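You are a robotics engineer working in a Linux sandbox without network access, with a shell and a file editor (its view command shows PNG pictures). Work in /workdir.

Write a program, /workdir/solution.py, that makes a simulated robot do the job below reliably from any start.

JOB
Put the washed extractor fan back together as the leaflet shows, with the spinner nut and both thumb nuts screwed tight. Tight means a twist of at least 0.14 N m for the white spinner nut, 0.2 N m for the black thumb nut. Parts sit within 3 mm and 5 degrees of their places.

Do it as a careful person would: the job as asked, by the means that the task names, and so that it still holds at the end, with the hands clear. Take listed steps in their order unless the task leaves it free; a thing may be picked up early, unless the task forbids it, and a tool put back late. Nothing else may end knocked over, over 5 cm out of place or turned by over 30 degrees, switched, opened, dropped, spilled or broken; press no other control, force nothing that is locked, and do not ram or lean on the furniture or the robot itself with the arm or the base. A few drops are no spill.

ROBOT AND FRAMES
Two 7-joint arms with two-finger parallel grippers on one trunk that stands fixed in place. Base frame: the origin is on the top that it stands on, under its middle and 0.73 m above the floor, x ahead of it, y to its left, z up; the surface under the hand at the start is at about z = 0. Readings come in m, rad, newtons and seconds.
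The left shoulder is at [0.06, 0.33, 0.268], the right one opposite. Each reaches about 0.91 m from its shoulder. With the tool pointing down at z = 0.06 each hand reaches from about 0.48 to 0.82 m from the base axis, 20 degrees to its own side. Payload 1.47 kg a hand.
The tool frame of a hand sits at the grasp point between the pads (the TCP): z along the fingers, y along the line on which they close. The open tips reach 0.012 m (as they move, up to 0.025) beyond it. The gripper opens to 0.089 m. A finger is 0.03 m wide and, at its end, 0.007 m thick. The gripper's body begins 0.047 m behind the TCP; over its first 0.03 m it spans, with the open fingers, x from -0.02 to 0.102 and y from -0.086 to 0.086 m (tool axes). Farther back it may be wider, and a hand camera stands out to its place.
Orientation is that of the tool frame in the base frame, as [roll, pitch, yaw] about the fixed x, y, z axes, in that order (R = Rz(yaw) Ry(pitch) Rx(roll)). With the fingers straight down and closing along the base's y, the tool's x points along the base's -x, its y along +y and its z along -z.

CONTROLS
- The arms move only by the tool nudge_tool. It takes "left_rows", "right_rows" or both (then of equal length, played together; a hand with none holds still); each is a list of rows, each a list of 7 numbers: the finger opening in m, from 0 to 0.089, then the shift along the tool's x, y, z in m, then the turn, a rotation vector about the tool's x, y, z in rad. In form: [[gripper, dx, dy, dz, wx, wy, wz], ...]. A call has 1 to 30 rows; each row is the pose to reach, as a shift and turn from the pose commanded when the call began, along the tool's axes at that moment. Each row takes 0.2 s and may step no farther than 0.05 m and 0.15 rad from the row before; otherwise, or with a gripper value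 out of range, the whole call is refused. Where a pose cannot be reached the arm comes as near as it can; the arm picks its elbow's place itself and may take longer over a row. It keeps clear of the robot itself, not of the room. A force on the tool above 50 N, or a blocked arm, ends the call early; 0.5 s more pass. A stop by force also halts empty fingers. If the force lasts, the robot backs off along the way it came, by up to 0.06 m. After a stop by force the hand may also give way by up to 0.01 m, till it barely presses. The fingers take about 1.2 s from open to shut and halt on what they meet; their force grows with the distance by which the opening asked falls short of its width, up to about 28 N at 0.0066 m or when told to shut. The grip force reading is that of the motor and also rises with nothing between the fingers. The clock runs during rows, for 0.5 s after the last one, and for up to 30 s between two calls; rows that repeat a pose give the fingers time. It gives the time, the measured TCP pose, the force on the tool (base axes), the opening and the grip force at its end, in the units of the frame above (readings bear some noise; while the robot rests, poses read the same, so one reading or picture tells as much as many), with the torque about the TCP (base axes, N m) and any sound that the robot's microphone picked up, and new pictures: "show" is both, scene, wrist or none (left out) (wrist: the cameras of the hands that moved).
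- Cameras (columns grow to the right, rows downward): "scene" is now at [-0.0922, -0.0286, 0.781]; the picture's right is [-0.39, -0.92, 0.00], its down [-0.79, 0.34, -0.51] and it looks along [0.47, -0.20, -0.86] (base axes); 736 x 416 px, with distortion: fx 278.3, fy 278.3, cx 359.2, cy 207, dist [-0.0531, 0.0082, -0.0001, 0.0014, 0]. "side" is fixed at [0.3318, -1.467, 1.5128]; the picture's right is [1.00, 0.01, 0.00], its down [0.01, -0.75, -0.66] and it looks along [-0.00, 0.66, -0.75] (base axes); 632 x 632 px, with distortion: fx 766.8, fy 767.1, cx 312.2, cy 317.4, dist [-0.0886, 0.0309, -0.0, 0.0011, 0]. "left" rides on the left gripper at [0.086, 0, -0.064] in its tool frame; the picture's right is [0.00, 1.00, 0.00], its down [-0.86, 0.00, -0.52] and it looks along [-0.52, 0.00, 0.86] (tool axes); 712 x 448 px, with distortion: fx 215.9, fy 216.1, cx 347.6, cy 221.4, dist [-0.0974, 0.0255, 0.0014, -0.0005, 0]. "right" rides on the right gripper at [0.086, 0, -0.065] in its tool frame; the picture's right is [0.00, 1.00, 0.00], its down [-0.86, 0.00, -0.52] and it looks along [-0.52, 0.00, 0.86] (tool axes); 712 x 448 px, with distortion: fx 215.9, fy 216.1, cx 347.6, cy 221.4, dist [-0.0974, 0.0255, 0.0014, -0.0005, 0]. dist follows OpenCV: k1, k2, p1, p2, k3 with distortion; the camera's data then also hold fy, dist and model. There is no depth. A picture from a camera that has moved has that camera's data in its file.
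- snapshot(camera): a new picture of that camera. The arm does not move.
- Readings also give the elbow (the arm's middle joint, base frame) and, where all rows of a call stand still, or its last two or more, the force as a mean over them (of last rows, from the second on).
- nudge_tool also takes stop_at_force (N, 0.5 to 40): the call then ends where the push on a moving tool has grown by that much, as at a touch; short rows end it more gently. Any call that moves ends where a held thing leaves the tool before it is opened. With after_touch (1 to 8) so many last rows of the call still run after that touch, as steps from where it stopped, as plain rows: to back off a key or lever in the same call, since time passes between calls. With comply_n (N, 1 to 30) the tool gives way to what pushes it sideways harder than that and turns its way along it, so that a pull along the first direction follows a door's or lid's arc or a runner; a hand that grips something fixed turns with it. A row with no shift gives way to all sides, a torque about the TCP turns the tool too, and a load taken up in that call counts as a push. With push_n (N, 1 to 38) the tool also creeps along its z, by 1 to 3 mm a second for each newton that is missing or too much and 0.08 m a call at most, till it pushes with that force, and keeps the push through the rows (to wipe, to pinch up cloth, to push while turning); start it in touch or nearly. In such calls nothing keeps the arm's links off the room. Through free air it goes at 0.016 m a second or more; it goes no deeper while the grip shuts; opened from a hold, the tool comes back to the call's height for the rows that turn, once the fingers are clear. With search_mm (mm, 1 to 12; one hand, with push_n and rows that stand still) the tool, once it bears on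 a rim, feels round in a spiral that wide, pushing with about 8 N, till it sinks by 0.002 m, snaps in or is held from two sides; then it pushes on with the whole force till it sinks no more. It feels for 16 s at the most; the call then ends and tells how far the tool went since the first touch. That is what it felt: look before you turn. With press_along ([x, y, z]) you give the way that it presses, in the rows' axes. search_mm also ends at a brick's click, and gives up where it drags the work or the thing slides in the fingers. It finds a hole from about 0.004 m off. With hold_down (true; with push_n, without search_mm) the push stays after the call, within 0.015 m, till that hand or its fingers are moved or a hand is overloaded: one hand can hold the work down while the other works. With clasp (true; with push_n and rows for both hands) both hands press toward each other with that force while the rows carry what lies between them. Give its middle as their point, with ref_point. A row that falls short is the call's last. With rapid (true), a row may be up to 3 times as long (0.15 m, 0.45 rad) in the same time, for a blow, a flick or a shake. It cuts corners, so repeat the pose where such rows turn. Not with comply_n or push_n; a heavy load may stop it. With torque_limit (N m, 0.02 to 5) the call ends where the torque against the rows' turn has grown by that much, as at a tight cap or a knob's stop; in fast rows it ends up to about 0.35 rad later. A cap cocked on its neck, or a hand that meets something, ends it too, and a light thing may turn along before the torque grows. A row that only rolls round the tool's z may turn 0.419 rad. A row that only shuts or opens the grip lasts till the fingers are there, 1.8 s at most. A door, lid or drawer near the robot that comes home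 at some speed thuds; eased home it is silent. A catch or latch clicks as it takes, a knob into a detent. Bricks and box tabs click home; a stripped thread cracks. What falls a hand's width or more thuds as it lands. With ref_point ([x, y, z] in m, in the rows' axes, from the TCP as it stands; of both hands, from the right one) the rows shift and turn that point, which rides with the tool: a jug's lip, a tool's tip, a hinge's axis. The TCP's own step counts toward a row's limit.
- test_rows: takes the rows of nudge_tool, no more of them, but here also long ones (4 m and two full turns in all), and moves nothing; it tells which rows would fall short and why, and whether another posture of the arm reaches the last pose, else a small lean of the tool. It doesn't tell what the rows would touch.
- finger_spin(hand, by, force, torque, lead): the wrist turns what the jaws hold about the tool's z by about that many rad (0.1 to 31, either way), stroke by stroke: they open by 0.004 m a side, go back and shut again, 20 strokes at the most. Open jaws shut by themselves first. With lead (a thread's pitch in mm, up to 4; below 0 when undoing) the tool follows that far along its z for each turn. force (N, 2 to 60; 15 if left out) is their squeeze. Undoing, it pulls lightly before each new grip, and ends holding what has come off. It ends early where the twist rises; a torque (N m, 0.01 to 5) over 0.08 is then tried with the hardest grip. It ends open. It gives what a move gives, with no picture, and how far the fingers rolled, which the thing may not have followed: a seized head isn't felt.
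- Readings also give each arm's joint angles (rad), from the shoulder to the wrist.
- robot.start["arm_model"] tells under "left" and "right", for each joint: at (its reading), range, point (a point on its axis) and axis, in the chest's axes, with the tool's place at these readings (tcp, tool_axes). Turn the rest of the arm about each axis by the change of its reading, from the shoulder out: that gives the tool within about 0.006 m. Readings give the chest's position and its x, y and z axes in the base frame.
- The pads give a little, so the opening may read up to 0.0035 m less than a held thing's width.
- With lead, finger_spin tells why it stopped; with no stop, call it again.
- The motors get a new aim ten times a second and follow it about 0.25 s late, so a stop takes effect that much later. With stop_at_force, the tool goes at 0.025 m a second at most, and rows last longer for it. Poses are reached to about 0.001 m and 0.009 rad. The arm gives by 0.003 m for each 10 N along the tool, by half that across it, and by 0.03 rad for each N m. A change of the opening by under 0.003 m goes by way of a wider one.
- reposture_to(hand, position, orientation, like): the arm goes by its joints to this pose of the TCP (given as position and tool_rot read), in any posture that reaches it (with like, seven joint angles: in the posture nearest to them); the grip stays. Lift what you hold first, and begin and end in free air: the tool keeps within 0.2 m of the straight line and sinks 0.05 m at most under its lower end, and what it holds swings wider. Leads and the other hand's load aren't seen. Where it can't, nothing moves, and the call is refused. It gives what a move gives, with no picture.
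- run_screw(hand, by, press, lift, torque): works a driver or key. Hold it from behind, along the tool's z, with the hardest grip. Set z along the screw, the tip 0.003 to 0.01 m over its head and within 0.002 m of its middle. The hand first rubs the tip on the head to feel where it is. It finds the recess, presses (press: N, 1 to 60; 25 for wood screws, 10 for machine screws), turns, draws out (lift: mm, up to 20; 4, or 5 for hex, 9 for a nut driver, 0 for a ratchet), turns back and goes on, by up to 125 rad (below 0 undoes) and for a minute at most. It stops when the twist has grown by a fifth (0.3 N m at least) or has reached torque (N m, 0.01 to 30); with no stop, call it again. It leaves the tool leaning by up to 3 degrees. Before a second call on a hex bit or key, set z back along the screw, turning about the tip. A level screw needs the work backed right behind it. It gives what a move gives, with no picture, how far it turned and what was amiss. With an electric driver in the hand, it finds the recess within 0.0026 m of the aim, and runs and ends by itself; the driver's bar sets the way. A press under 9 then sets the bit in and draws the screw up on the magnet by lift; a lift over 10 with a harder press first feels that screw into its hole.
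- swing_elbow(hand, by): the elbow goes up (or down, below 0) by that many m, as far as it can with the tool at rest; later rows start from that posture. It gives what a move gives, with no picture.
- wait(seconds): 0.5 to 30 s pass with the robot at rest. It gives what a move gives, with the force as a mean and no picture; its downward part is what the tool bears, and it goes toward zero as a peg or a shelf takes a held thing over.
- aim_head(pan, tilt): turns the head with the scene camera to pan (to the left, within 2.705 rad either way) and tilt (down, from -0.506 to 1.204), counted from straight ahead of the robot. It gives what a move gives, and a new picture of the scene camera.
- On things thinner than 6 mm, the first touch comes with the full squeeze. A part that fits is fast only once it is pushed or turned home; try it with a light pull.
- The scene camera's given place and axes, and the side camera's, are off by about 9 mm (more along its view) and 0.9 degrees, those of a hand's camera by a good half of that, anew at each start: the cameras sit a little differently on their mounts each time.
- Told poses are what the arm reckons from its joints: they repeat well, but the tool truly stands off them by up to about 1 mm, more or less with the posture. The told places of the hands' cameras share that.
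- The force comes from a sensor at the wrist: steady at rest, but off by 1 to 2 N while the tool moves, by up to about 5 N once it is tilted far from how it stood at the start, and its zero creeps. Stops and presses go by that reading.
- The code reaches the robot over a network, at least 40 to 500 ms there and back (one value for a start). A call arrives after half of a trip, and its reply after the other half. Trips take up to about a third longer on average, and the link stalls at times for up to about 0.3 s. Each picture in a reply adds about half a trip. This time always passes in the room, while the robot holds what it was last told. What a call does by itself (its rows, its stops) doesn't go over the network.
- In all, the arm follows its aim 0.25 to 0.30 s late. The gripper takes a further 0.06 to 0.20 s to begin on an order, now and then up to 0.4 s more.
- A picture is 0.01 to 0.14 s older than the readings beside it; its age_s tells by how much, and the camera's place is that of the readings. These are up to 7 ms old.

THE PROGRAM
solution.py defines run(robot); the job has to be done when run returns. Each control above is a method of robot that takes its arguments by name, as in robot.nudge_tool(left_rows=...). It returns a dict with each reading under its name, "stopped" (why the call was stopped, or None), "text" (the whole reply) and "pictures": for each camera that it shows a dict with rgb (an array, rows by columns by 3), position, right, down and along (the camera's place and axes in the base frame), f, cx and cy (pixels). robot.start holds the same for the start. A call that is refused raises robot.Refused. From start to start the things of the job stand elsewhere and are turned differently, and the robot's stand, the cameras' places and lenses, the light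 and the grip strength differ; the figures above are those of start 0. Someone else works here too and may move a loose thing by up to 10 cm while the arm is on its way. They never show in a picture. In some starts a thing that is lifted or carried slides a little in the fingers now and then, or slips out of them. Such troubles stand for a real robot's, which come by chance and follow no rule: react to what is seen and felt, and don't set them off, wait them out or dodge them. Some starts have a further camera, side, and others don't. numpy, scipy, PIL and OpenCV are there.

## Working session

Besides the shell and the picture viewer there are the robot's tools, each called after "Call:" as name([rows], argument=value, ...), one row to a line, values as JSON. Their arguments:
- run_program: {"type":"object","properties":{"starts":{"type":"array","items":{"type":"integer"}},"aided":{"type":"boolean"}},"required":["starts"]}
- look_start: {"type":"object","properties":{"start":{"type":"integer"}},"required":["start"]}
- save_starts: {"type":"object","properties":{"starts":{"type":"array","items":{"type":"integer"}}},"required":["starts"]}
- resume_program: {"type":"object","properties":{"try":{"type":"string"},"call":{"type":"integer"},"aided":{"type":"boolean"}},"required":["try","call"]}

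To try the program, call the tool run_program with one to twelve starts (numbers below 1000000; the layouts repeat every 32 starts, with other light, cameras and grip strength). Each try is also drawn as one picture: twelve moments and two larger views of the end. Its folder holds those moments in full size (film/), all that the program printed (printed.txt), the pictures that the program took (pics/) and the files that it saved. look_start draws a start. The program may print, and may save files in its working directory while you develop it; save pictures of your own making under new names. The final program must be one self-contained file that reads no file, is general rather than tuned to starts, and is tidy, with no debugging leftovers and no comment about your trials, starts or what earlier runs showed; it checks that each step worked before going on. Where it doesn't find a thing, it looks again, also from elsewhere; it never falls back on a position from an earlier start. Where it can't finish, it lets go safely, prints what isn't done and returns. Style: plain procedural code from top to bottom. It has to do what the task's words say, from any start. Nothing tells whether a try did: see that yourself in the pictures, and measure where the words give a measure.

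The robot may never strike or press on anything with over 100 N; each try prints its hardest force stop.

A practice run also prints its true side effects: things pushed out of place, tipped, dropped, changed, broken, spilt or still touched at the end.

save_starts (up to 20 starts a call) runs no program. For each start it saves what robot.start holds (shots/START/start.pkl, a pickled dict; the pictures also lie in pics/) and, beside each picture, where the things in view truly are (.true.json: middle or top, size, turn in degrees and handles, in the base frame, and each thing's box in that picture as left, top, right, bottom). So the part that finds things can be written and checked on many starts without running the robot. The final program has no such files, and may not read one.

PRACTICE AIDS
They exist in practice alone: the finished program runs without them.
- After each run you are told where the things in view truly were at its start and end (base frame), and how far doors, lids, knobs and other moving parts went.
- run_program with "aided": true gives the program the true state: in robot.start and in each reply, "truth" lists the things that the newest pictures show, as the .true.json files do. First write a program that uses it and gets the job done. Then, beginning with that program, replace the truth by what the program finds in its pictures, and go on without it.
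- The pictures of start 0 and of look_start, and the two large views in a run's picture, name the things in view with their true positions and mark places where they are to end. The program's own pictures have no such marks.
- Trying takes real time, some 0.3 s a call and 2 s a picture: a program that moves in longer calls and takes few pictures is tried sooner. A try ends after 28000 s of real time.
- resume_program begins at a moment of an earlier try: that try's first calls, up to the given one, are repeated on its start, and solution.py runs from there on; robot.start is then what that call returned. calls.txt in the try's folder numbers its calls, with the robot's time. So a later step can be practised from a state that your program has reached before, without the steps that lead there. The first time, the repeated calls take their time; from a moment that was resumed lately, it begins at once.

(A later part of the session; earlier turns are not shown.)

View /workdir/v/a.png

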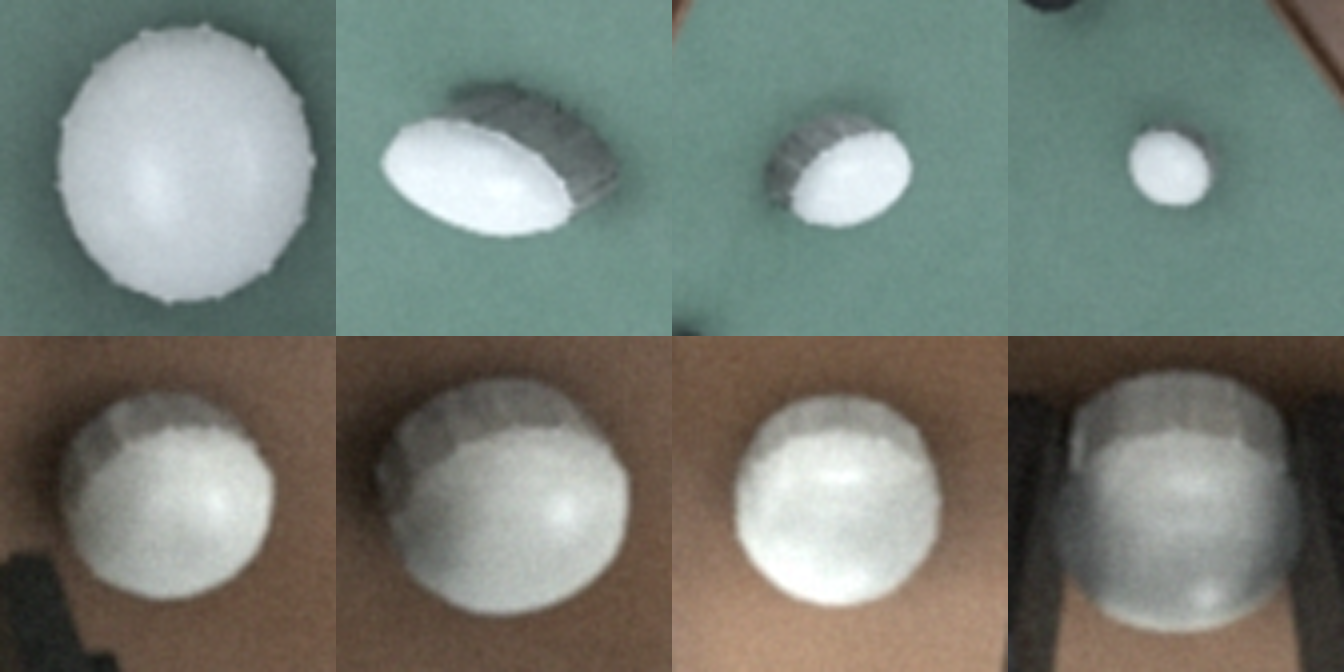

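```bash
cd /workdir && ls && wc -l src/*.py tools/* && cat src/10_shapes.py src/20_vision.py
```

```text
pics
runs
shots
solution.py
src
start0
tools
v
  133 src/10_shapes.py
  184 src/20_vision.py
  126 src/30_motion.py
   28 src/40_find.py
   53 src/debug.py
   42 src/dev1.py
   15 src/dev2.py
   29 src/devlib.py
   37 src/main_collect.py
   52 tools/ba.py
    5 tools/build.sh
    2 tools/cal0_left.npy
    1 tools/cal0_right.npy
   48 tools/cam.py
    2 tools/dev.sh
   49 tools/geo.py
   17 tools/leaf.py
   29 tools/lib0.py
    3 tools/log.sh
   26 tools/m1.py
   14 tools/m2.py
   26 tools/m3.py
   15 tools/mont.py
   36 tools/off.py
   13 tools/show.py
   18 tools/summ.py
 1003 total
"""Puts the extractor fan back together in the order of its leaflet.

Poses are 4 x 4 matrices in the base frame; lengths are in metres. The origin
of a part lies under its middle. A hand's heading is the direction of its tool
x axis, the side on which its camera rides.
"""
import cv2
import numpy as np
from scipy.optimize import least_squares
from scipy.spatial.transform import Rotation

# ---------------------------------------------------------------- dimensions

HANDS = ("right", "left")
ARM_FOOT = {"left": np.array([0.06, 0.33]), "right": np.array([0.06, -0.33])}
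SIDE = {"left": 1.0, "right": -1.0}
TIP = 0.0245             # from the TCP to the tips of nearly shut fingers
WIDE_OPEN = 0.089
TRAVEL_HEIGHT = 0.175
TRAY_FLOOR = 0.004

RIM_TOP = 0.084
RIM_OUTER = 0.108
RIM_INNER = 0.086
STUD_Y = 0.098
STUD_TOP = 0.114
SHAFT_TOP = 0.077
POCKET_X = -0.1328
POCKET_TOP = 0.0565
POCKET_FLOOR = 0.044
MOTOR_TOP = 0.028
PLATE_TOP = 0.005
RAIL_TOP = 0.014
SLOT_PITCH = 0.022
SLAT_TOP = 0.019
BAR_TOP = 0.005


class Trouble(Exception):
    """A step did not work out."""


# --------------------------------------------------------------------- poses

def shift(x=0.0, y=0.0, z=0.0):
    pose = np.eye(4)
    pose[:3, 3] = x, y, z
    return pose


def turn(x=0.0, y=0.0, z=0.0):
    pose = np.eye(4)
    pose[:3, :3] = Rotation.from_rotvec([x, y, z]).as_matrix()
    return pose


def upright(x, y, z, yaw=0.0):
    return shift(x, y, z) @ turn(z=yaw)


DOWN = turn(x=np.pi)


def pointing_down(x, y, z, heading):
    return upright(x, y, z, heading) @ DOWN


def yaw_of(pose):
    return np.arctan2(pose[1, 0], pose[0, 0])


def wrap(angle):
    return (angle + np.pi) % (2 * np.pi) - np.pi


def direction(angle):
    return np.array([np.cos(angle), np.sin(angle)])


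def apply(pose, points):
    return np.asarray(points, float) @ pose[:3, :3].T + pose[:3, 3]


def as_step(pose):
    return np.r_[pose[:3, 3], Rotation.from_matrix(pose[:3, :3]).as_rotvec()]


def from_step(step):
    return shift(*step[:3]) @ turn(*step[3:])


def apart(a, b):
    return np.linalg.norm(a[:2, 3] - b[:2, 3])


# ------------------------------------------------------------------ outlines
# An outline has a row for each point on a level edge of a part: its place, the
# direction across the edge, and 1 if the picture gets darker that way or 0 if
# it may change either way.

def edge(start, end, z, across, count, darker=1):
    share = ((np.arange(count) + 0.5) / count)[:, None]
    places = np.array(start) * (1 - share) + np.array(end) * share
    return np.c_[places, np.tile([z, *across, 0.0, darker], (count, 1))]


def oblong(x, y, half_x, half_y, z, outward, count_x, count_y, darker=1):
    a, b = half_x - 0.002, half_y - 0.002
    return np.vstack(
        [edge((x - a, y + s * half_y), (x + a, y + s * half_y), z, (0, s * outward), count_x, darker)
         for s in (1, -1)]
        + [edge((x + s * half_x, y - b), (x + s * half_x, y + b), z, (s * outward, 0), count_y, darker)
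           for s in (1, -1)])


def circle(x, y, radius, z, outward, count, darker=1):
    ring = direction(np.arange(count) * 2 * np.pi / count).T
    return np.c_[[x, y] + radius * ring, np.full(count, z), outward * ring,
                 np.zeros(count), np.full(count, darker)]


RIM = np.vstack([oblong(0, 0, RIM_OUTER, RIM_OUTER, RIM_TOP, 1, 24, 24),
                 oblong(0, 0, RIM_INNER, RIM_INNER, RIM_TOP, -1, 24, 24)])
PANEL = np.vstack(
    [edge((s * 0.110, -0.11), (s * 0.110, 0.11), PLATE_TOP, (s, 0), 20) for s in (1, -1)]
    + [edge((-0.088, s * 0.114), (0.088, s * 0.114), RAIL_TOP, (0, s), 16) for s in (1, -1)]
    + [circle(0, s * STUD_Y, 0.0039, RAIL_TOP, -1, 8) for s in (1, -1)]
    + [circle(0, 0, 0.0785, PLATE_TOP, -1, 40)])
BAR = np.vstack(
    [oblong(0, 0, 0.090, 0.017, BAR_TOP, 1, 24, 5)]
    + [circle(x, 0, 0.0039, BAR_TOP, -1, 8) for x in (-0.08, 0, 0.08)]
    + [oblong(x, 0, 0.015, 0.006, 0.016, -1, 5, 2) for x in (-0.047, 0.047)])
SLAT = oblong(0, 0, 0.002, 0.076, SLAT_TOP, 1, 1, 30)


# ------------------------------------------------------------------- cameras

def make_view(picture, hand, tool, gap):
    told = np.eye(4)
    told[:3, :3] = np.array([picture["right"], picture["down"], picture["along"]]).T
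    told[:3, :3] = Rotation.from_matrix(told[:3, :3]).as_matrix()
    told[:3, 3] = picture["position"]
    image = cv2.GaussianBlur(picture["rgb"].astype(np.float32), (0, 0), 0.6)
    lens = (picture["f"], picture.get("fy", picture["f"]), picture["cx"], picture["cy"],
            *picture.get("dist", np.zeros(5)))
    return {"image": image, "told": told, "lens": lens, "hand": hand, "tool": tool, "gap": gap}


MOUNT = {hand: np.eye(4) for hand in HANDS}   # from a camera's told pose to its true one


def camera_of(view):
    return view["told"] @ MOUNT[view["hand"]]


def project(view, points):
    camera = camera_of(view)
    local = (points - camera[:3, 3]) @ camera[:3, :3]
    depth = np.maximum(local[..., 2], 1e-3)
    x, y = np.clip(local[..., 0] / depth, -9, 9), np.clip(local[..., 1] / depth, -9, 9)
    fx, fy, cx, cy, k1, k2, p1, p2, k3 = view["lens"]
    r = x * x + y * y
    gain = 1 + r * (k1 + r * (k2 + r * k3))
    return np.stack([fx * (x * gain + 2 * p1 * x * y + p2 * (r + 2 * x * x)) + cx,
                     fy * (y * gain + p1 * (r + 2 * y * y) + 2 * p2 * x * y) + cy], -1)


def in_sight(view, points, margin=0.003):
    """Which points lie in the picture and are not hidden by the hand."""
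    pixels = project(view, points)
    rows, columns = view["image"].shape[:2]
    seen = ((pixels > 3) & (pixels < [columns - 4, rows - 4])).all(-1)
    back = np.linalg.inv(view["tool"])
    eye = apply(back, camera_of(view)[:3, 3])
    local = apply(back, points)
    tip = TIP if view["gap"] < 0.05 else 0.018
    for x in (0.016, 0.0, -0.016):
        share = (eye[0] - x) / np.maximum(eye[0] - local[..., 0], 1e-6)
        y = abs(eye[1] + share * (local[..., 1] - eye[1])) - view["gap"] / 2
        z = eye[2] + share * (local[..., 2] - eye[2])
        thick = np.interp(z, [-0.03, -0.012, 0.008, 0.012], [0.06, 0.013, 0.013, 0.007])
        finger = (z < tip + margin) & (y > -margin) & (y < thick + margin)
        seen &= ~((share < 1) & (finger | (z < -0.03)))
    return seen


def sample(image, pixels):
    pixels = pixels.astype(np.float32)
    return cv2.remap(image, pixels[..., 0], pixels[..., 1], cv2.INTER_CUBIC,
                     borderMode=cv2.BORDER_REPLICATE)


def plan_view(view, middle, half, z, step):
    """The picture laid onto a level plane: its colours, what is in sight, and the places."""
    half = np.broadcast_to(half, 2)
    xs, ys = (middle[i] + np.arange(-half[i], half[i], step) for i in (0, 1))
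    places = np.stack([*np.meshgrid(xs, ys, indexing="ij"), np.full((len(xs), len(ys)), z)], -1)
    return sample(view["image"], project(view, places)), in_sight(view, places), places


# ---------------------------------------------------------- fitting outlines

def find_edges(view, outline, pose, reach):
    """The strongest edge within reach (pixels) across each point of the outline."""
    points = apply(pose, outline[:, :3])
    across = outline[:, 3:6] @ pose[:3, :3].T
    pixels = project(view, points)
    along = project(view, points + 1e-4 * np.cross(across, pose[:3, 2])) - pixels
    normals = np.c_[-along[:, 1], along[:, 0]]
    normals /= np.linalg.norm(normals, axis=1, keepdims=True) + 1e-12
    normals *= np.sign((normals * (project(view, points + 1e-4 * across) - pixels)).sum(1))[:, None]
    offsets = np.arange(-reach - 1, reach + 1.01, 0.5)
    profile = sample(view["image"], pixels[:, None] + offsets[:, None] * normals[:, None])
    drop = profile[:, :-2] - profile[:, 2:]
    strength = np.where(outline[:, 6:] > 0, drop.mean(2), np.sqrt((drop ** 2).mean(2)))
    best = strength[:, 1:-1].argmax(1) + 1
    before, peak, after = (strength[np.arange(len(best)), best + k] for k in (-1, 0, 1))
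    offset = offsets[best + 1] + 0.25 * (before - after) / np.minimum(before - 2 * peak + after, -1e-6)
    seen = in_sight(view, points)
    found = seen & (peak > 2.5 + 0.02 * profile.mean((1, 2))) & (peak >= before) & (peak >= after)
    return {"pixels": pixels + normals * offset[:, None], "normals": normals,
            "found": found, "seen": seen}


def edge_errors(view, outline, pose, edges):
    error = ((edges["pixels"] - project(view, apply(pose, outline[:, :3]))) * edges["normals"]).sum(1)
    return error[edges["found"]]


FLAT = (0.01, 0.01, 0, 0, 0, 0.1)
RAISED = (0.01, 0.01, 0.01, 0, 0, 0.1)
FREE = (0.01, 0.01, 0.01, 0.1, 0.1, 0.1)


def refine(views, outline, pose, leeway=FLAT, reaches=(5, 3, 1.5, 1.5)):
    """Fits an outline to the edges; leeway is the doubt along and about the part's axes.

    Gives the pose and the share of the outline in sight that agrees with it.
    Glare widens bright things, so all edges may also lie off by a common amount.
    """
    leeway = np.array(leeway, float)
    amounts = np.zeros(7)

    def moved(values):
        return pose @ from_step(values[:6] * leeway)

    def errors(values):
        here = moved(values)
        return np.concatenate([edge_errors(view, outline, here, found)
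                               - 0.05 * values[6] * outline[found["found"], 6]
                               for view, found in zip(views, edges)] + [0.2 * values])

    for reach in reaches:
        edges = [find_edges(view, outline, moved(amounts), reach) for view in views]
        result = least_squares(errors, amounts, loss="cauchy", f_scale=reach / 4, max_nfev=12)
        amounts = result.x
    seen = sum(found["seen"].sum() for found in edges)
    agreeing = (abs(result.fun[:-7]) < 0.7).sum()
    return moved(amounts), agreeing / max(seen, 0.4 * len(outline))


def search(view, outline, middle, half, z, yaws, step=0.002, count=3):
    """The poses, best first, at which an outline lying at height z matches the picture."""
    level = np.median(outline[:, 2])
    size = np.linalg.norm(outline[:, :2], axis=1).max() + 2 * step
    colours, seen, places = plan_view(view, middle, np.add(half, size), z + level, step)
    grey = cv2.GaussianBlur(np.log(np.maximum(colours.mean(2), 0) + 25), (0, 0), 0.8)
    slope = np.stack(np.gradient(-grey), -1) * seen[..., None]
    slope /= np.linalg.norm(slope, axis=2, keepdims=True) + 0.03
    slope = cv2.GaussianBlur(slope, (0, 0), 0.8)
    pad = int(size / step)
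    rows, columns = grey.shape[0] - 2 * pad, grey.shape[1] - 2 * pad
    best, best_yaw = np.full((rows, columns), -1.0), np.zeros((rows, columns))
    for yaw in yaws:
        spin = turn(z=yaw)[:2, :2]
        score = np.zeros((rows, columns), np.float32)
        for (i, j), across in zip(np.round(outline[:, :2] @ spin.T / step).astype(int) + pad,
                                  (outline[:, 3:5] @ spin.T).astype(np.float32)):
            patch = slope[i:i + rows, j:j + columns]
            score += patch[..., 0] * across[0] + patch[..., 1] * across[1]
        best_yaw[score > best] = yaw
        best = np.maximum(best, score)
    poses = []
    for _ in range(count):
        i, j = np.unravel_index(best.argmax(), best.shape)
        poses.append((best[i, j] / len(outline), upright(*places[i + pad, j + pad, :2], z, best_yaw[i, j])))
        best[max(i - 5, 0):i + 6, max(j - 5, 0):j + 6] = -1
    return poses


def solve_mount(views, rim):
    """Finds how a camera sits on its mount from views of the frame's rim."""
    hand = views[0]["hand"]
    used, edges = [], []
    for view in views:
        guesses = [search(view, RIM[::2], rim[:2, 3], 0.04, z, yaw_of(rim) + np.arange(-0.06, 0.07, 0.03), count=1)[0]
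                   for z in (-0.016, -0.008, 0.0, 0.008, 0.016)]
        pose, share = refine([view], RIM, max(guesses, key=lambda guess: guess[0])[1], FREE)
        if share > 0.5:
            used.append(view)
            edges.append(find_edges(view, RIM, pose, 1.5))
    if len(used) < len(views) - 1:
        return None

    def errors(values):
        MOUNT[hand] = from_step(values[:6] * 0.01)
        pose = rim @ upright(*values[6:8] * 0.01, 0, values[8] * 0.01)
        return np.concatenate([edge_errors(view, RIM, pose, found) - 0.1 * values[9]
                               for view, found in zip(used, edges)] + [0.3 * values[:6]])

    values = np.zeros(10)
    for scale in (3.0, 0.3):
        values = least_squares(errors, values, loss="soft_l1", f_scale=scale).x
    if np.median(abs(errors(values))) > 0.6:
        MOUNT[hand] = np.eye(4)
        return None
    return rim @ upright(*values[6:8] * 0.01, 0, values[8] * 0.01)
```

```bash
cd /workdir && cat src/30_motion.py src/40_find.py src/debug.py src/devlib.py src/main_collect.py tools/build.sh tools/dev.sh tools/off.py tools/show.py tools/log.sh; ls src/0*; cat src/0*
```

```text
# -------------------------------------------------------------------- motion

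ARM = {hand: {} for hand in HANDS}   # the commanded pose and opening of each hand
LAST = {}                            # the newest readings


def tool_of(hand):
    pose = shift(*LAST[hand + "_position"])
    pose[:3, :3] = Rotation.from_euler("xyz", LAST[hand + "_tool_rot"]).as_matrix()
    return pose


def gap_of(hand):
    return LAST[hand + "_finger_gap"]


def rows_for(hand, poses, gap):
    back = np.linalg.inv(ARM[hand]["aim"])
    return [[float(gap), *map(float, as_step(back @ pose))] for pose in poses]


def play(robot, hand, poses, gap=None, **options):
    """Takes the tool through closely spaced poses; tells why it stopped, or None."""
    arm = ARM[hand]
    if gap is not None:
        arm["gap"] = float(np.clip(gap, 0, WIDE_OPEN))
    for first in range(0, len(poses), 20):
        part = poses[first:first + 20]
        LAST.update(robot.nudge_tool(**{hand + "_rows": rows_for(hand, part, arm["gap"])}, **options))
        arm["aim"] = part[-1]
        miss = as_step(np.linalg.inv(arm["aim"]) @ tool_of(hand))
        if LAST["stopped"] or np.linalg.norm(miss[:3]) > 0.004 or np.linalg.norm(miss[3:]) > 0.04:
            arm["aim"] = tool_of(hand)
            return LAST["stopped"] or "short of the aim"
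        if not options:
            arm["aim"] = arm["aim"] @ from_step(0.25 * miss)
    return None


def line(start, end, step=0.03, spin=0.12):
    whole = as_step(np.linalg.inv(start) @ end)
    count = int(max(np.linalg.norm(whole[:3]) / step, np.linalg.norm(whole[3:]) / spin)) + 1
    return [start @ from_step(whole * (k + 1) / count) for k in range(count)]


def bearing(hand, place):
    offset = place[:2] - ARM_FOOT[hand]
    return np.arctan2(offset[1], offset[0]), np.linalg.norm(offset)


def twist_of(hand, pose):
    """The heading counted from the arm's own direction; the wrist stops near +-pi."""
    return wrap(yaw_of(pose) - bearing(hand, pose[:3, 3])[0])


def swing(hand, start, end):
    """Poses from start to end that keep off the arm's foot and the wrist's stop."""
    wrist = SIDE[hand] * LAST[hand + "_joint angles"][6]
    twists = [wrist + wrap(twist_of(hand, start) - wrist), twist_of(hand, end)]
    angles, radii = np.array([bearing(hand, pose[:3, 3]) for pose in (start, end)]).T
    leans = np.array([as_step(np.linalg.inv(pointing_down(*pose[:3, 3], yaw_of(pose))) @ pose)
                      for pose in (start, end)])
    dense = []
    for share in np.linspace(0, 1, 201):
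        mix = np.array([1 - share, share])
        chord = mix @ [start[:3, 3], end[:3, 3]]
        radius = max(bearing(hand, chord)[1], min(0.28, mix @ radii))
        place = ARM_FOOT[hand] + radius * direction(mix @ angles)
        dense.append(pointing_down(*place, chord[2], mix @ (angles + twists)) @ from_step(mix @ leans))
    steps = [as_step(np.linalg.inv(a) @ b) for a, b in zip(dense, dense[1:])]
    cost = np.cumsum([0] + [max(np.linalg.norm(s[:3]) / 0.04, np.linalg.norm(s[3:]) / 0.13) for s in steps])
    marks = np.linspace(0, cost[-1], int(cost[-1]) + 2)[1:-1]
    return [dense[np.searchsorted(cost, mark)] for mark in marks] + [end]


def lifted(pose, height):
    return shift(z=max(height - pose[2, 3], 0.0)) @ pose


def route(hand, start, end, height=TRAVEL_HEIGHT):
    """Up to the given height, across, and down again."""
    over_start, over_end = lifted(start, height), lifted(end, height)
    poses = swing(hand, over_start, over_end)
    if start[2, 3] < height - 0.003:
        poses = line(start, over_start) + poses
    if end[2, 3] < height - 0.003:
        poses = poses + line(over_end, end)
    return poses


def reposture(robot, hand, pose):
    """Goes to a pose in free air in the plain posture, with the elbow up."""
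    sign = -SIDE[hand]
    like = [sign * bearing(hand, pose[:3, 3])[0], -0.2, 0.0, 2.2, 0.0, 1.0, -sign * twist_of(hand, pose)]
    try:
        LAST.update(robot.reposture_to(
            hand=hand, position=[float(v) for v in pose[:3, 3]], like=[float(v) for v in like],
            orientation=[float(v) for v in Rotation.from_matrix(pose[:3, :3]).as_euler("xyz")]))
    except robot.Refused:
        return
    ARM[hand]["aim"] = tool_of(hand)


def go(robot, hand, pose, gap=None, height=TRAVEL_HEIGHT):
    stop = play(robot, hand, route(hand, ARM[hand]["aim"], pose, height), gap)
    if stop:
        raise Trouble(f"the {hand} hand was stopped on its way ({stop})")


def look(robot, hand):
    picture = robot.snapshot(camera=hand)["pictures"][hand]
    return make_view(picture, hand, tool_of(hand), gap_of(hand))


def camera_over(hand, place, height, heading):
    """The tool pose, at that height, that has the camera straight above a place."""
    return pointing_down(*(place[:2] - 0.086 * direction(heading)), height, heading)


def park(robot, hand):
    angle = 1.35 * SIDE[hand]
    rest = pointing_down(*(ARM_FOOT[hand] + 0.36 * direction(angle)), 0.28, angle)
    if apart(ARM[hand]["aim"], rest) > 0.02:
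        go(robot, hand, rest, height=0.2)


# ------------------------------------------------------------ finding things

def survey(robot, hand):
    views = []
    for angle in (-1.9, -1.2, -0.5, 0.2, 0.9, 1.5) if hand == "right" else (0.8, 0.1, -0.6, -1.2):
        place = ARM_FOOT[hand] + 0.33 * direction(angle)
        go(robot, hand, pointing_down(*place, 0.27, angle + SIDE[hand] * np.pi / 2), WIDE_OPEN)
        views.append(look(robot, hand))
    return views


def spot_frame(views):
    yaws = np.arange(-np.pi / 4, np.pi / 4, 0.06)
    guesses = [(*search(view, RIM[::3], (0.35, 0.0), (0.2, 0.45), 0.0, yaws, 0.004, 1)[0], view) for view in views]
    _, pose, view = max(guesses, key=lambda guess: guess[0])
    pose, share = refine([view], RIM, pose, RAISED, (8, 5, 3, 1.5))
    return upright(*pose[:2, 3], 0, yaw_of(pose))


def calibrate(robot, hand, rim):
    views = []
    for x, y, height, heading in ((0, -0.07, 0.19, -1.57), (0.06, -0.05, 0.15, -0.3), (0.08, 0, 0.22, 0),
                                  (0.06, 0.05, 0.15, 0.3), (0, 0.07, 0.19, 1.57)):
        go(robot, hand, camera_over(hand, rim[:2, 3] + [x, y], height, heading), WIDE_OPEN, 0.15)
        views.append(look(robot, hand))
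    return solve_mount(views, rim)


import pickle as _pk, time as _tm, copy as _cp
np.set_printoptions(suppress=True, linewidth=200)
_views = []
_look = look
def look(robot, hand):
    v = _look(robot, hand)
    _views.append({**{k: x for k, x in v.items() if k != 'image'}, 'mount': MOUNT[hand].copy(), 't': LAST['time_s'], 'tag': _tag[0], 'call': _count[0]})
    _pk.dump(_views, open('views.pkl', 'wb'))
    return v
_tag = ['']
_count = [0]
_truth = {}
_log = open('log.txt', 'w')
def dbg(*a):
    print(f"[{LAST.get('time_s', 0):.0f} c{_count[0]} v{len(_views) - 1}]", *a, file=_log, flush=True)
def mm(T):
    return np.round(np.r_[T[:3, 3] * 1000, np.degrees(yaw_of(T))], 1)
def mm6(T):
    s = as_step(T)
    return np.round(np.r_[s[:3] * 1000, np.degrees(s[3:])], 1)
def truth(name):
    return [t for t in _truth.get('now', []) if name in t['name']]
def status(hand):
    return (f"{mm(tool_of(hand))} F{np.round(LAST[hand + '_ft_force'], 1)} M{np.round(LAST[hand + '_moment'], 2)} "
            f"gap {gap_of(hand) * 1000:.1f} grip {LAST[hand + '_grip_force']} stop {str(LAST.get('stopped'))[:60]}")
class _Proxy:
    def __init__(self, robot):
        self._r = robot; self.start = robot.start; self.Refused = robot.Refused
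        self._calls = open('calls_full.txt', 'w')
        _truth['now'] = robot.start.get('truth', [])
    def __getattr__(self, name):
        def call(**kw):
            try:
                out = getattr(self._r, name)(**kw)
            except self.Refused as e:
                print(_count[0], name, 'REFUSED', e, kw, file=self._calls, flush=True); raise
            _count[0] += 1
            if out.get('truth'): _truth['now'] = out['truth']
            short = {k: (f'{len(v)} rows, last {np.round(v[-1], 4)}' if k.endswith('_rows') else v) for k, v in kw.items()}
            print('##', _count[0], name, short, '\n', out.get('text', '') if name != 'snapshot' else '', file=self._calls, flush=True)
            return out
        return call
def checkpoint(name, **more):
    _pk.dump({'MOUNT': MOUNT, 'ARM': ARM, 'JOB': globals().get('JOB', {}), 'count': _count[0], 'LAST': {k: v for k, v in LAST.items() if k != 'pictures'}, **more}, open(f'ck_{name}.pkl', 'wb'))
    dbg('checkpoint', name)
def restore(robot, path):
    import glob
    s = _pk.load(open(glob.glob('/workdir/runs/' + path + '.pkl')[0], 'rb'))
    MOUNT.update(s['MOUNT']); ARM.update(s['ARM']); globals().setdefault('JOB', {}).update(s['JOB']); _count[0] = s['count']
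    LAST.update(s['LAST']); LAST.update(robot.start)
    return s

JOB = {}

def at(name, k=0):
    t = [t for t in JOB['truth'] if name in t['name']][k]
    return upright(t['centre'][0], t['centre'][1], t['foot_top_z'][0], np.radians(t['yaw'] + 90))

def pick(robot, hand, tool, gap):
    go(robot, hand, shift(z=0.035) @ tool, gap)
    look(robot, hand)
    stop = play(robot, hand, line(ARM[hand]['aim'], tool, 0.01), stop_at_force=5)
    dbg('down', stop, status(hand))
    play(robot, hand, [ARM[hand]['aim']], 0.0)
    dbg('shut', status(hand))
    look(robot, hand)
    play(robot, hand, line(ARM[hand]['aim'], shift(z=0.04) @ ARM[hand]['aim'], 0.015))
    dbg('up', status(hand))

def went():
    skip = ('time_s', 'left_', 'right_', 'chest', 'head pan', 'right joints', 'left joints')
    return ' | '.join(l for l in LAST['text'].split('\n') if not l.startswith(skip))
def tr(name):
    return [(t['centre'], t['foot_top_z'], t['yaw'], t['tilt']) for t in truth(name)]
def down(robot, h, by, force=3, step=0.004):
    stop = play(robot, h, line(ARM[h]['aim'], shift(z=-by) @ ARM[h]['aim'], step), stop_at_force=force)
    dbg('lower', status(h)); return stop
def up(robot, h, by, gap=None):
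    if gap is not None: play(robot, h, [ARM[h]['aim']], gap)
    play(robot, h, line(ARM[h]['aim'], shift(z=by) @ ARM[h]['aim'], 0.02))


def run(robot):
    LAST.update(robot.start)
    for hand in HANDS:
        ARM[hand].update(aim=tool_of(hand), gap=WIDE_OPEN)
    for hand in HANDS:
        park(robot, hand)
        dbg(hand, LAST[hand + '_joint angles'])
    _tag[0] = 'survey'
    views = survey(robot, 'right')
    rim = spot_frame(views); dbg('spot', mm(rim))
    _tag[0] = 'cal'
    rim = calibrate(robot, 'right', rim); dbg('rim', mm(rim), np.round(as_step(MOUNT['right']) * 1000, 1))
    T = {t['name'] + str(t['centre']): t for t in robot.start['truth']}
    for t in T.values():
        if any(k in t['name'] for k in ('collar', 'nut', 'oil', 'propeller')):
            c = np.array(t['centre']); a, r = bearing('right', c)
            _tag[0] = t['name']
            head = a if r > 0.3 else a + (2.0 if a < 0.5 else -2.0)
            if r < 0.2: c[:2] = ARM_FOOT['right'] + 0.17 * direction(a)
            try:
                go(robot, 'right', camera_over('right', c, 0.075 if abs(c[1] - rim[1, 3]) > 0.22 else 0.15, head), 0.05); look(robot, 'right')
            except Trouble as e: dbg(t['name'], e)
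    _tag[0] = 'slats'
    sl = np.mean([t['centre'] for t in T.values() if 'slat' in t['name']], 0)
    go(robot, 'right', camera_over('right', sl + [0, -0.05, 0], 0.1, -1.57), 0.014); look(robot, 'right')
    park(robot, 'right')
    _tag[0] = 'survey'
    views = survey(robot, 'left')
    _tag[0] = 'cal'
    rim = calibrate(robot, 'left', rim); dbg('rim', mm(rim), np.round(as_step(MOUNT['left']) * 1000, 1))
    for t in T.values():
        if any(k in t['name'] for k in ('panel', 'bar')):
            _tag[0] = t['name']
            go(robot, 'left', camera_over('left', np.array(t['centre']) + [0.06, 0, 0], 0.11, 0), 0.05); look(robot, 'left')
    dbg(truth('frame'), LAST['left_joint angles'])
#!/bin/bash
# build.sh main_file [nodebug]
cd /workdir
if [ -z "$2" ]; then cat src/[0-9]*.py src/debug.py $1 > solution.py; else cat src/[0-9]*.py $1 > solution.py; fi
python3 -c "import ast;ast.parse(open('solution.py').read())"
#!/bin/bash
cd /workdir; cat src/devlib.py $1 > /tmp/_m.py; tools/build.sh /tmp/_m.py
import glob,json,pickle,numpy as np,cv2,sys,os
np.set_printoptions(suppress=True,linewidth=200)
exec(''.join(open(f).read() for f in sorted(glob.glob('/workdir/src/[0-9]*.py'))))
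def mm(T): return np.round(np.r_[T[:3,3]*1000,np.degrees(yaw_of(T))],1)
def load_run(d):
    d=glob.glob(f'/workdir/runs/{d}*')[0]
    V=pickle.load(open(d+'/views.pkl','rb'))
    fs=[f for f in sorted(glob.glob(d+'/pics/*.json'),key=lambda f:int(os.path.basename(f).split('_')[0])) if ('left' in f or 'right' in f) and 'true' not in f]
    J=[(f,json.load(open(f))) for f in fs]
    k=0
    for v in V:
        while not(v['hand'] in os.path.basename(J[k][0]) and np.allclose(J[k][1]['position'],v['told'][:3,3],atol=2e-5)): k+=1
        v['file']=J[k][0].replace('.json','.png'); k+=1
        v['rgb']=cv2.imread(v['file'])[:,:,::-1].copy()
        v['image']=cv2.GaussianBlur(v['rgb'].astype(np.float32),(0,0),0.6)
        MOUNT[v['hand']]=v['mount']
    return V
def true_things(start):
    th={}
    for f in glob.glob(f'/workdir/shots/{start%32}/pics/*.true.json'):
        for t in json.load(open(f))['things']: th[(t['name'],tuple(t['centre']))]=t
    return list(th.values())
def save(name,rgb): cv2.imwrite(name,np.ascontiguousarray(np.clip(rgb,0,255).astype(np.uint8)[:,:,::-1]))
def tile(ims,cols):
    H=max(i.shape[0] for i in ims);W=max(i.shape[1] for i in ims)
    ims=[cv2.copyMakeBorder(np.clip(i,0,255).astype(np.uint8),0,H-i.shape[0],0,W-i.shape[1],0) for i in ims]
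    while len(ims)%cols: ims.append(ims[0]*0)
    return np.vstack([np.hstack(ims[i:i+cols]) for i in range(0,len(ims),cols)])
def draw(v,outline=None,pose=None,sc=1.0,text=None,im=None):
    if im is None: im=cv2.resize(v['rgb'],None,fx=sc,fy=sc,interpolation=cv2.INTER_CUBIC if sc>=1 else cv2.INTER_AREA)
    if outline is not None:
        P=apply(pose,outline[:,:3]); uv=(project(v,P)+.5)*sc-.5; ok=in_sight(v,P)
        for (a,b),o in zip(uv,ok):
            if abs(a)<5000 and abs(b)<5000: cv2.circle(im,(int(round(a)),int(round(b))),0 if sc<2 else 1,(255,0,0) if o else (0,0,255),-1)
    if text is not None: cv2.putText(im,str(text),(3,14),0,0.5,(255,255,0),1)
    return im
import sys
exec(open('/workdir/tools/off.py').read())
run=sys.argv[1]; V=load_run(run)
idx=eval(sys.argv[2]) if len(sys.argv)>2 and sys.argv[2]!='-' else range(len(V))
sc=float(sys.argv[3]) if len(sys.argv)>3 else 1.0
cols=int(sys.argv[4]) if len(sys.argv)>4 else 2
crop=eval(sys.argv[5]) if len(sys.argv)>5 else None
ims=[]
for i in idx:
    v=dict(V[i])
    if crop: v['rgb']=v['rgb'][crop[1]:crop[3],crop[0]:crop[2]]
    ims.append(draw(v,sc=sc,text=f"{i} {v['tag']}"))
save('/workdir/v/a.png',tile(ims,cols))
#!/bin/bash
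d=$(ls -d /workdir/runs/$1* | head -1)
cut -c1-${2:-330} $d/log.txt | sed 's/stop stopped in row/stop/; s/(right hand)//g; s/(left hand)//g; s/the [a-z]* tool went since the first touch//; s/| stopped.*//; s/: the force on the tool chang.*/force/; s/ stop None//'; cat $d/printed.txtls: cannot access 'src/0*': No such file or directory
cat: 'src/0*': No such file or directory
```

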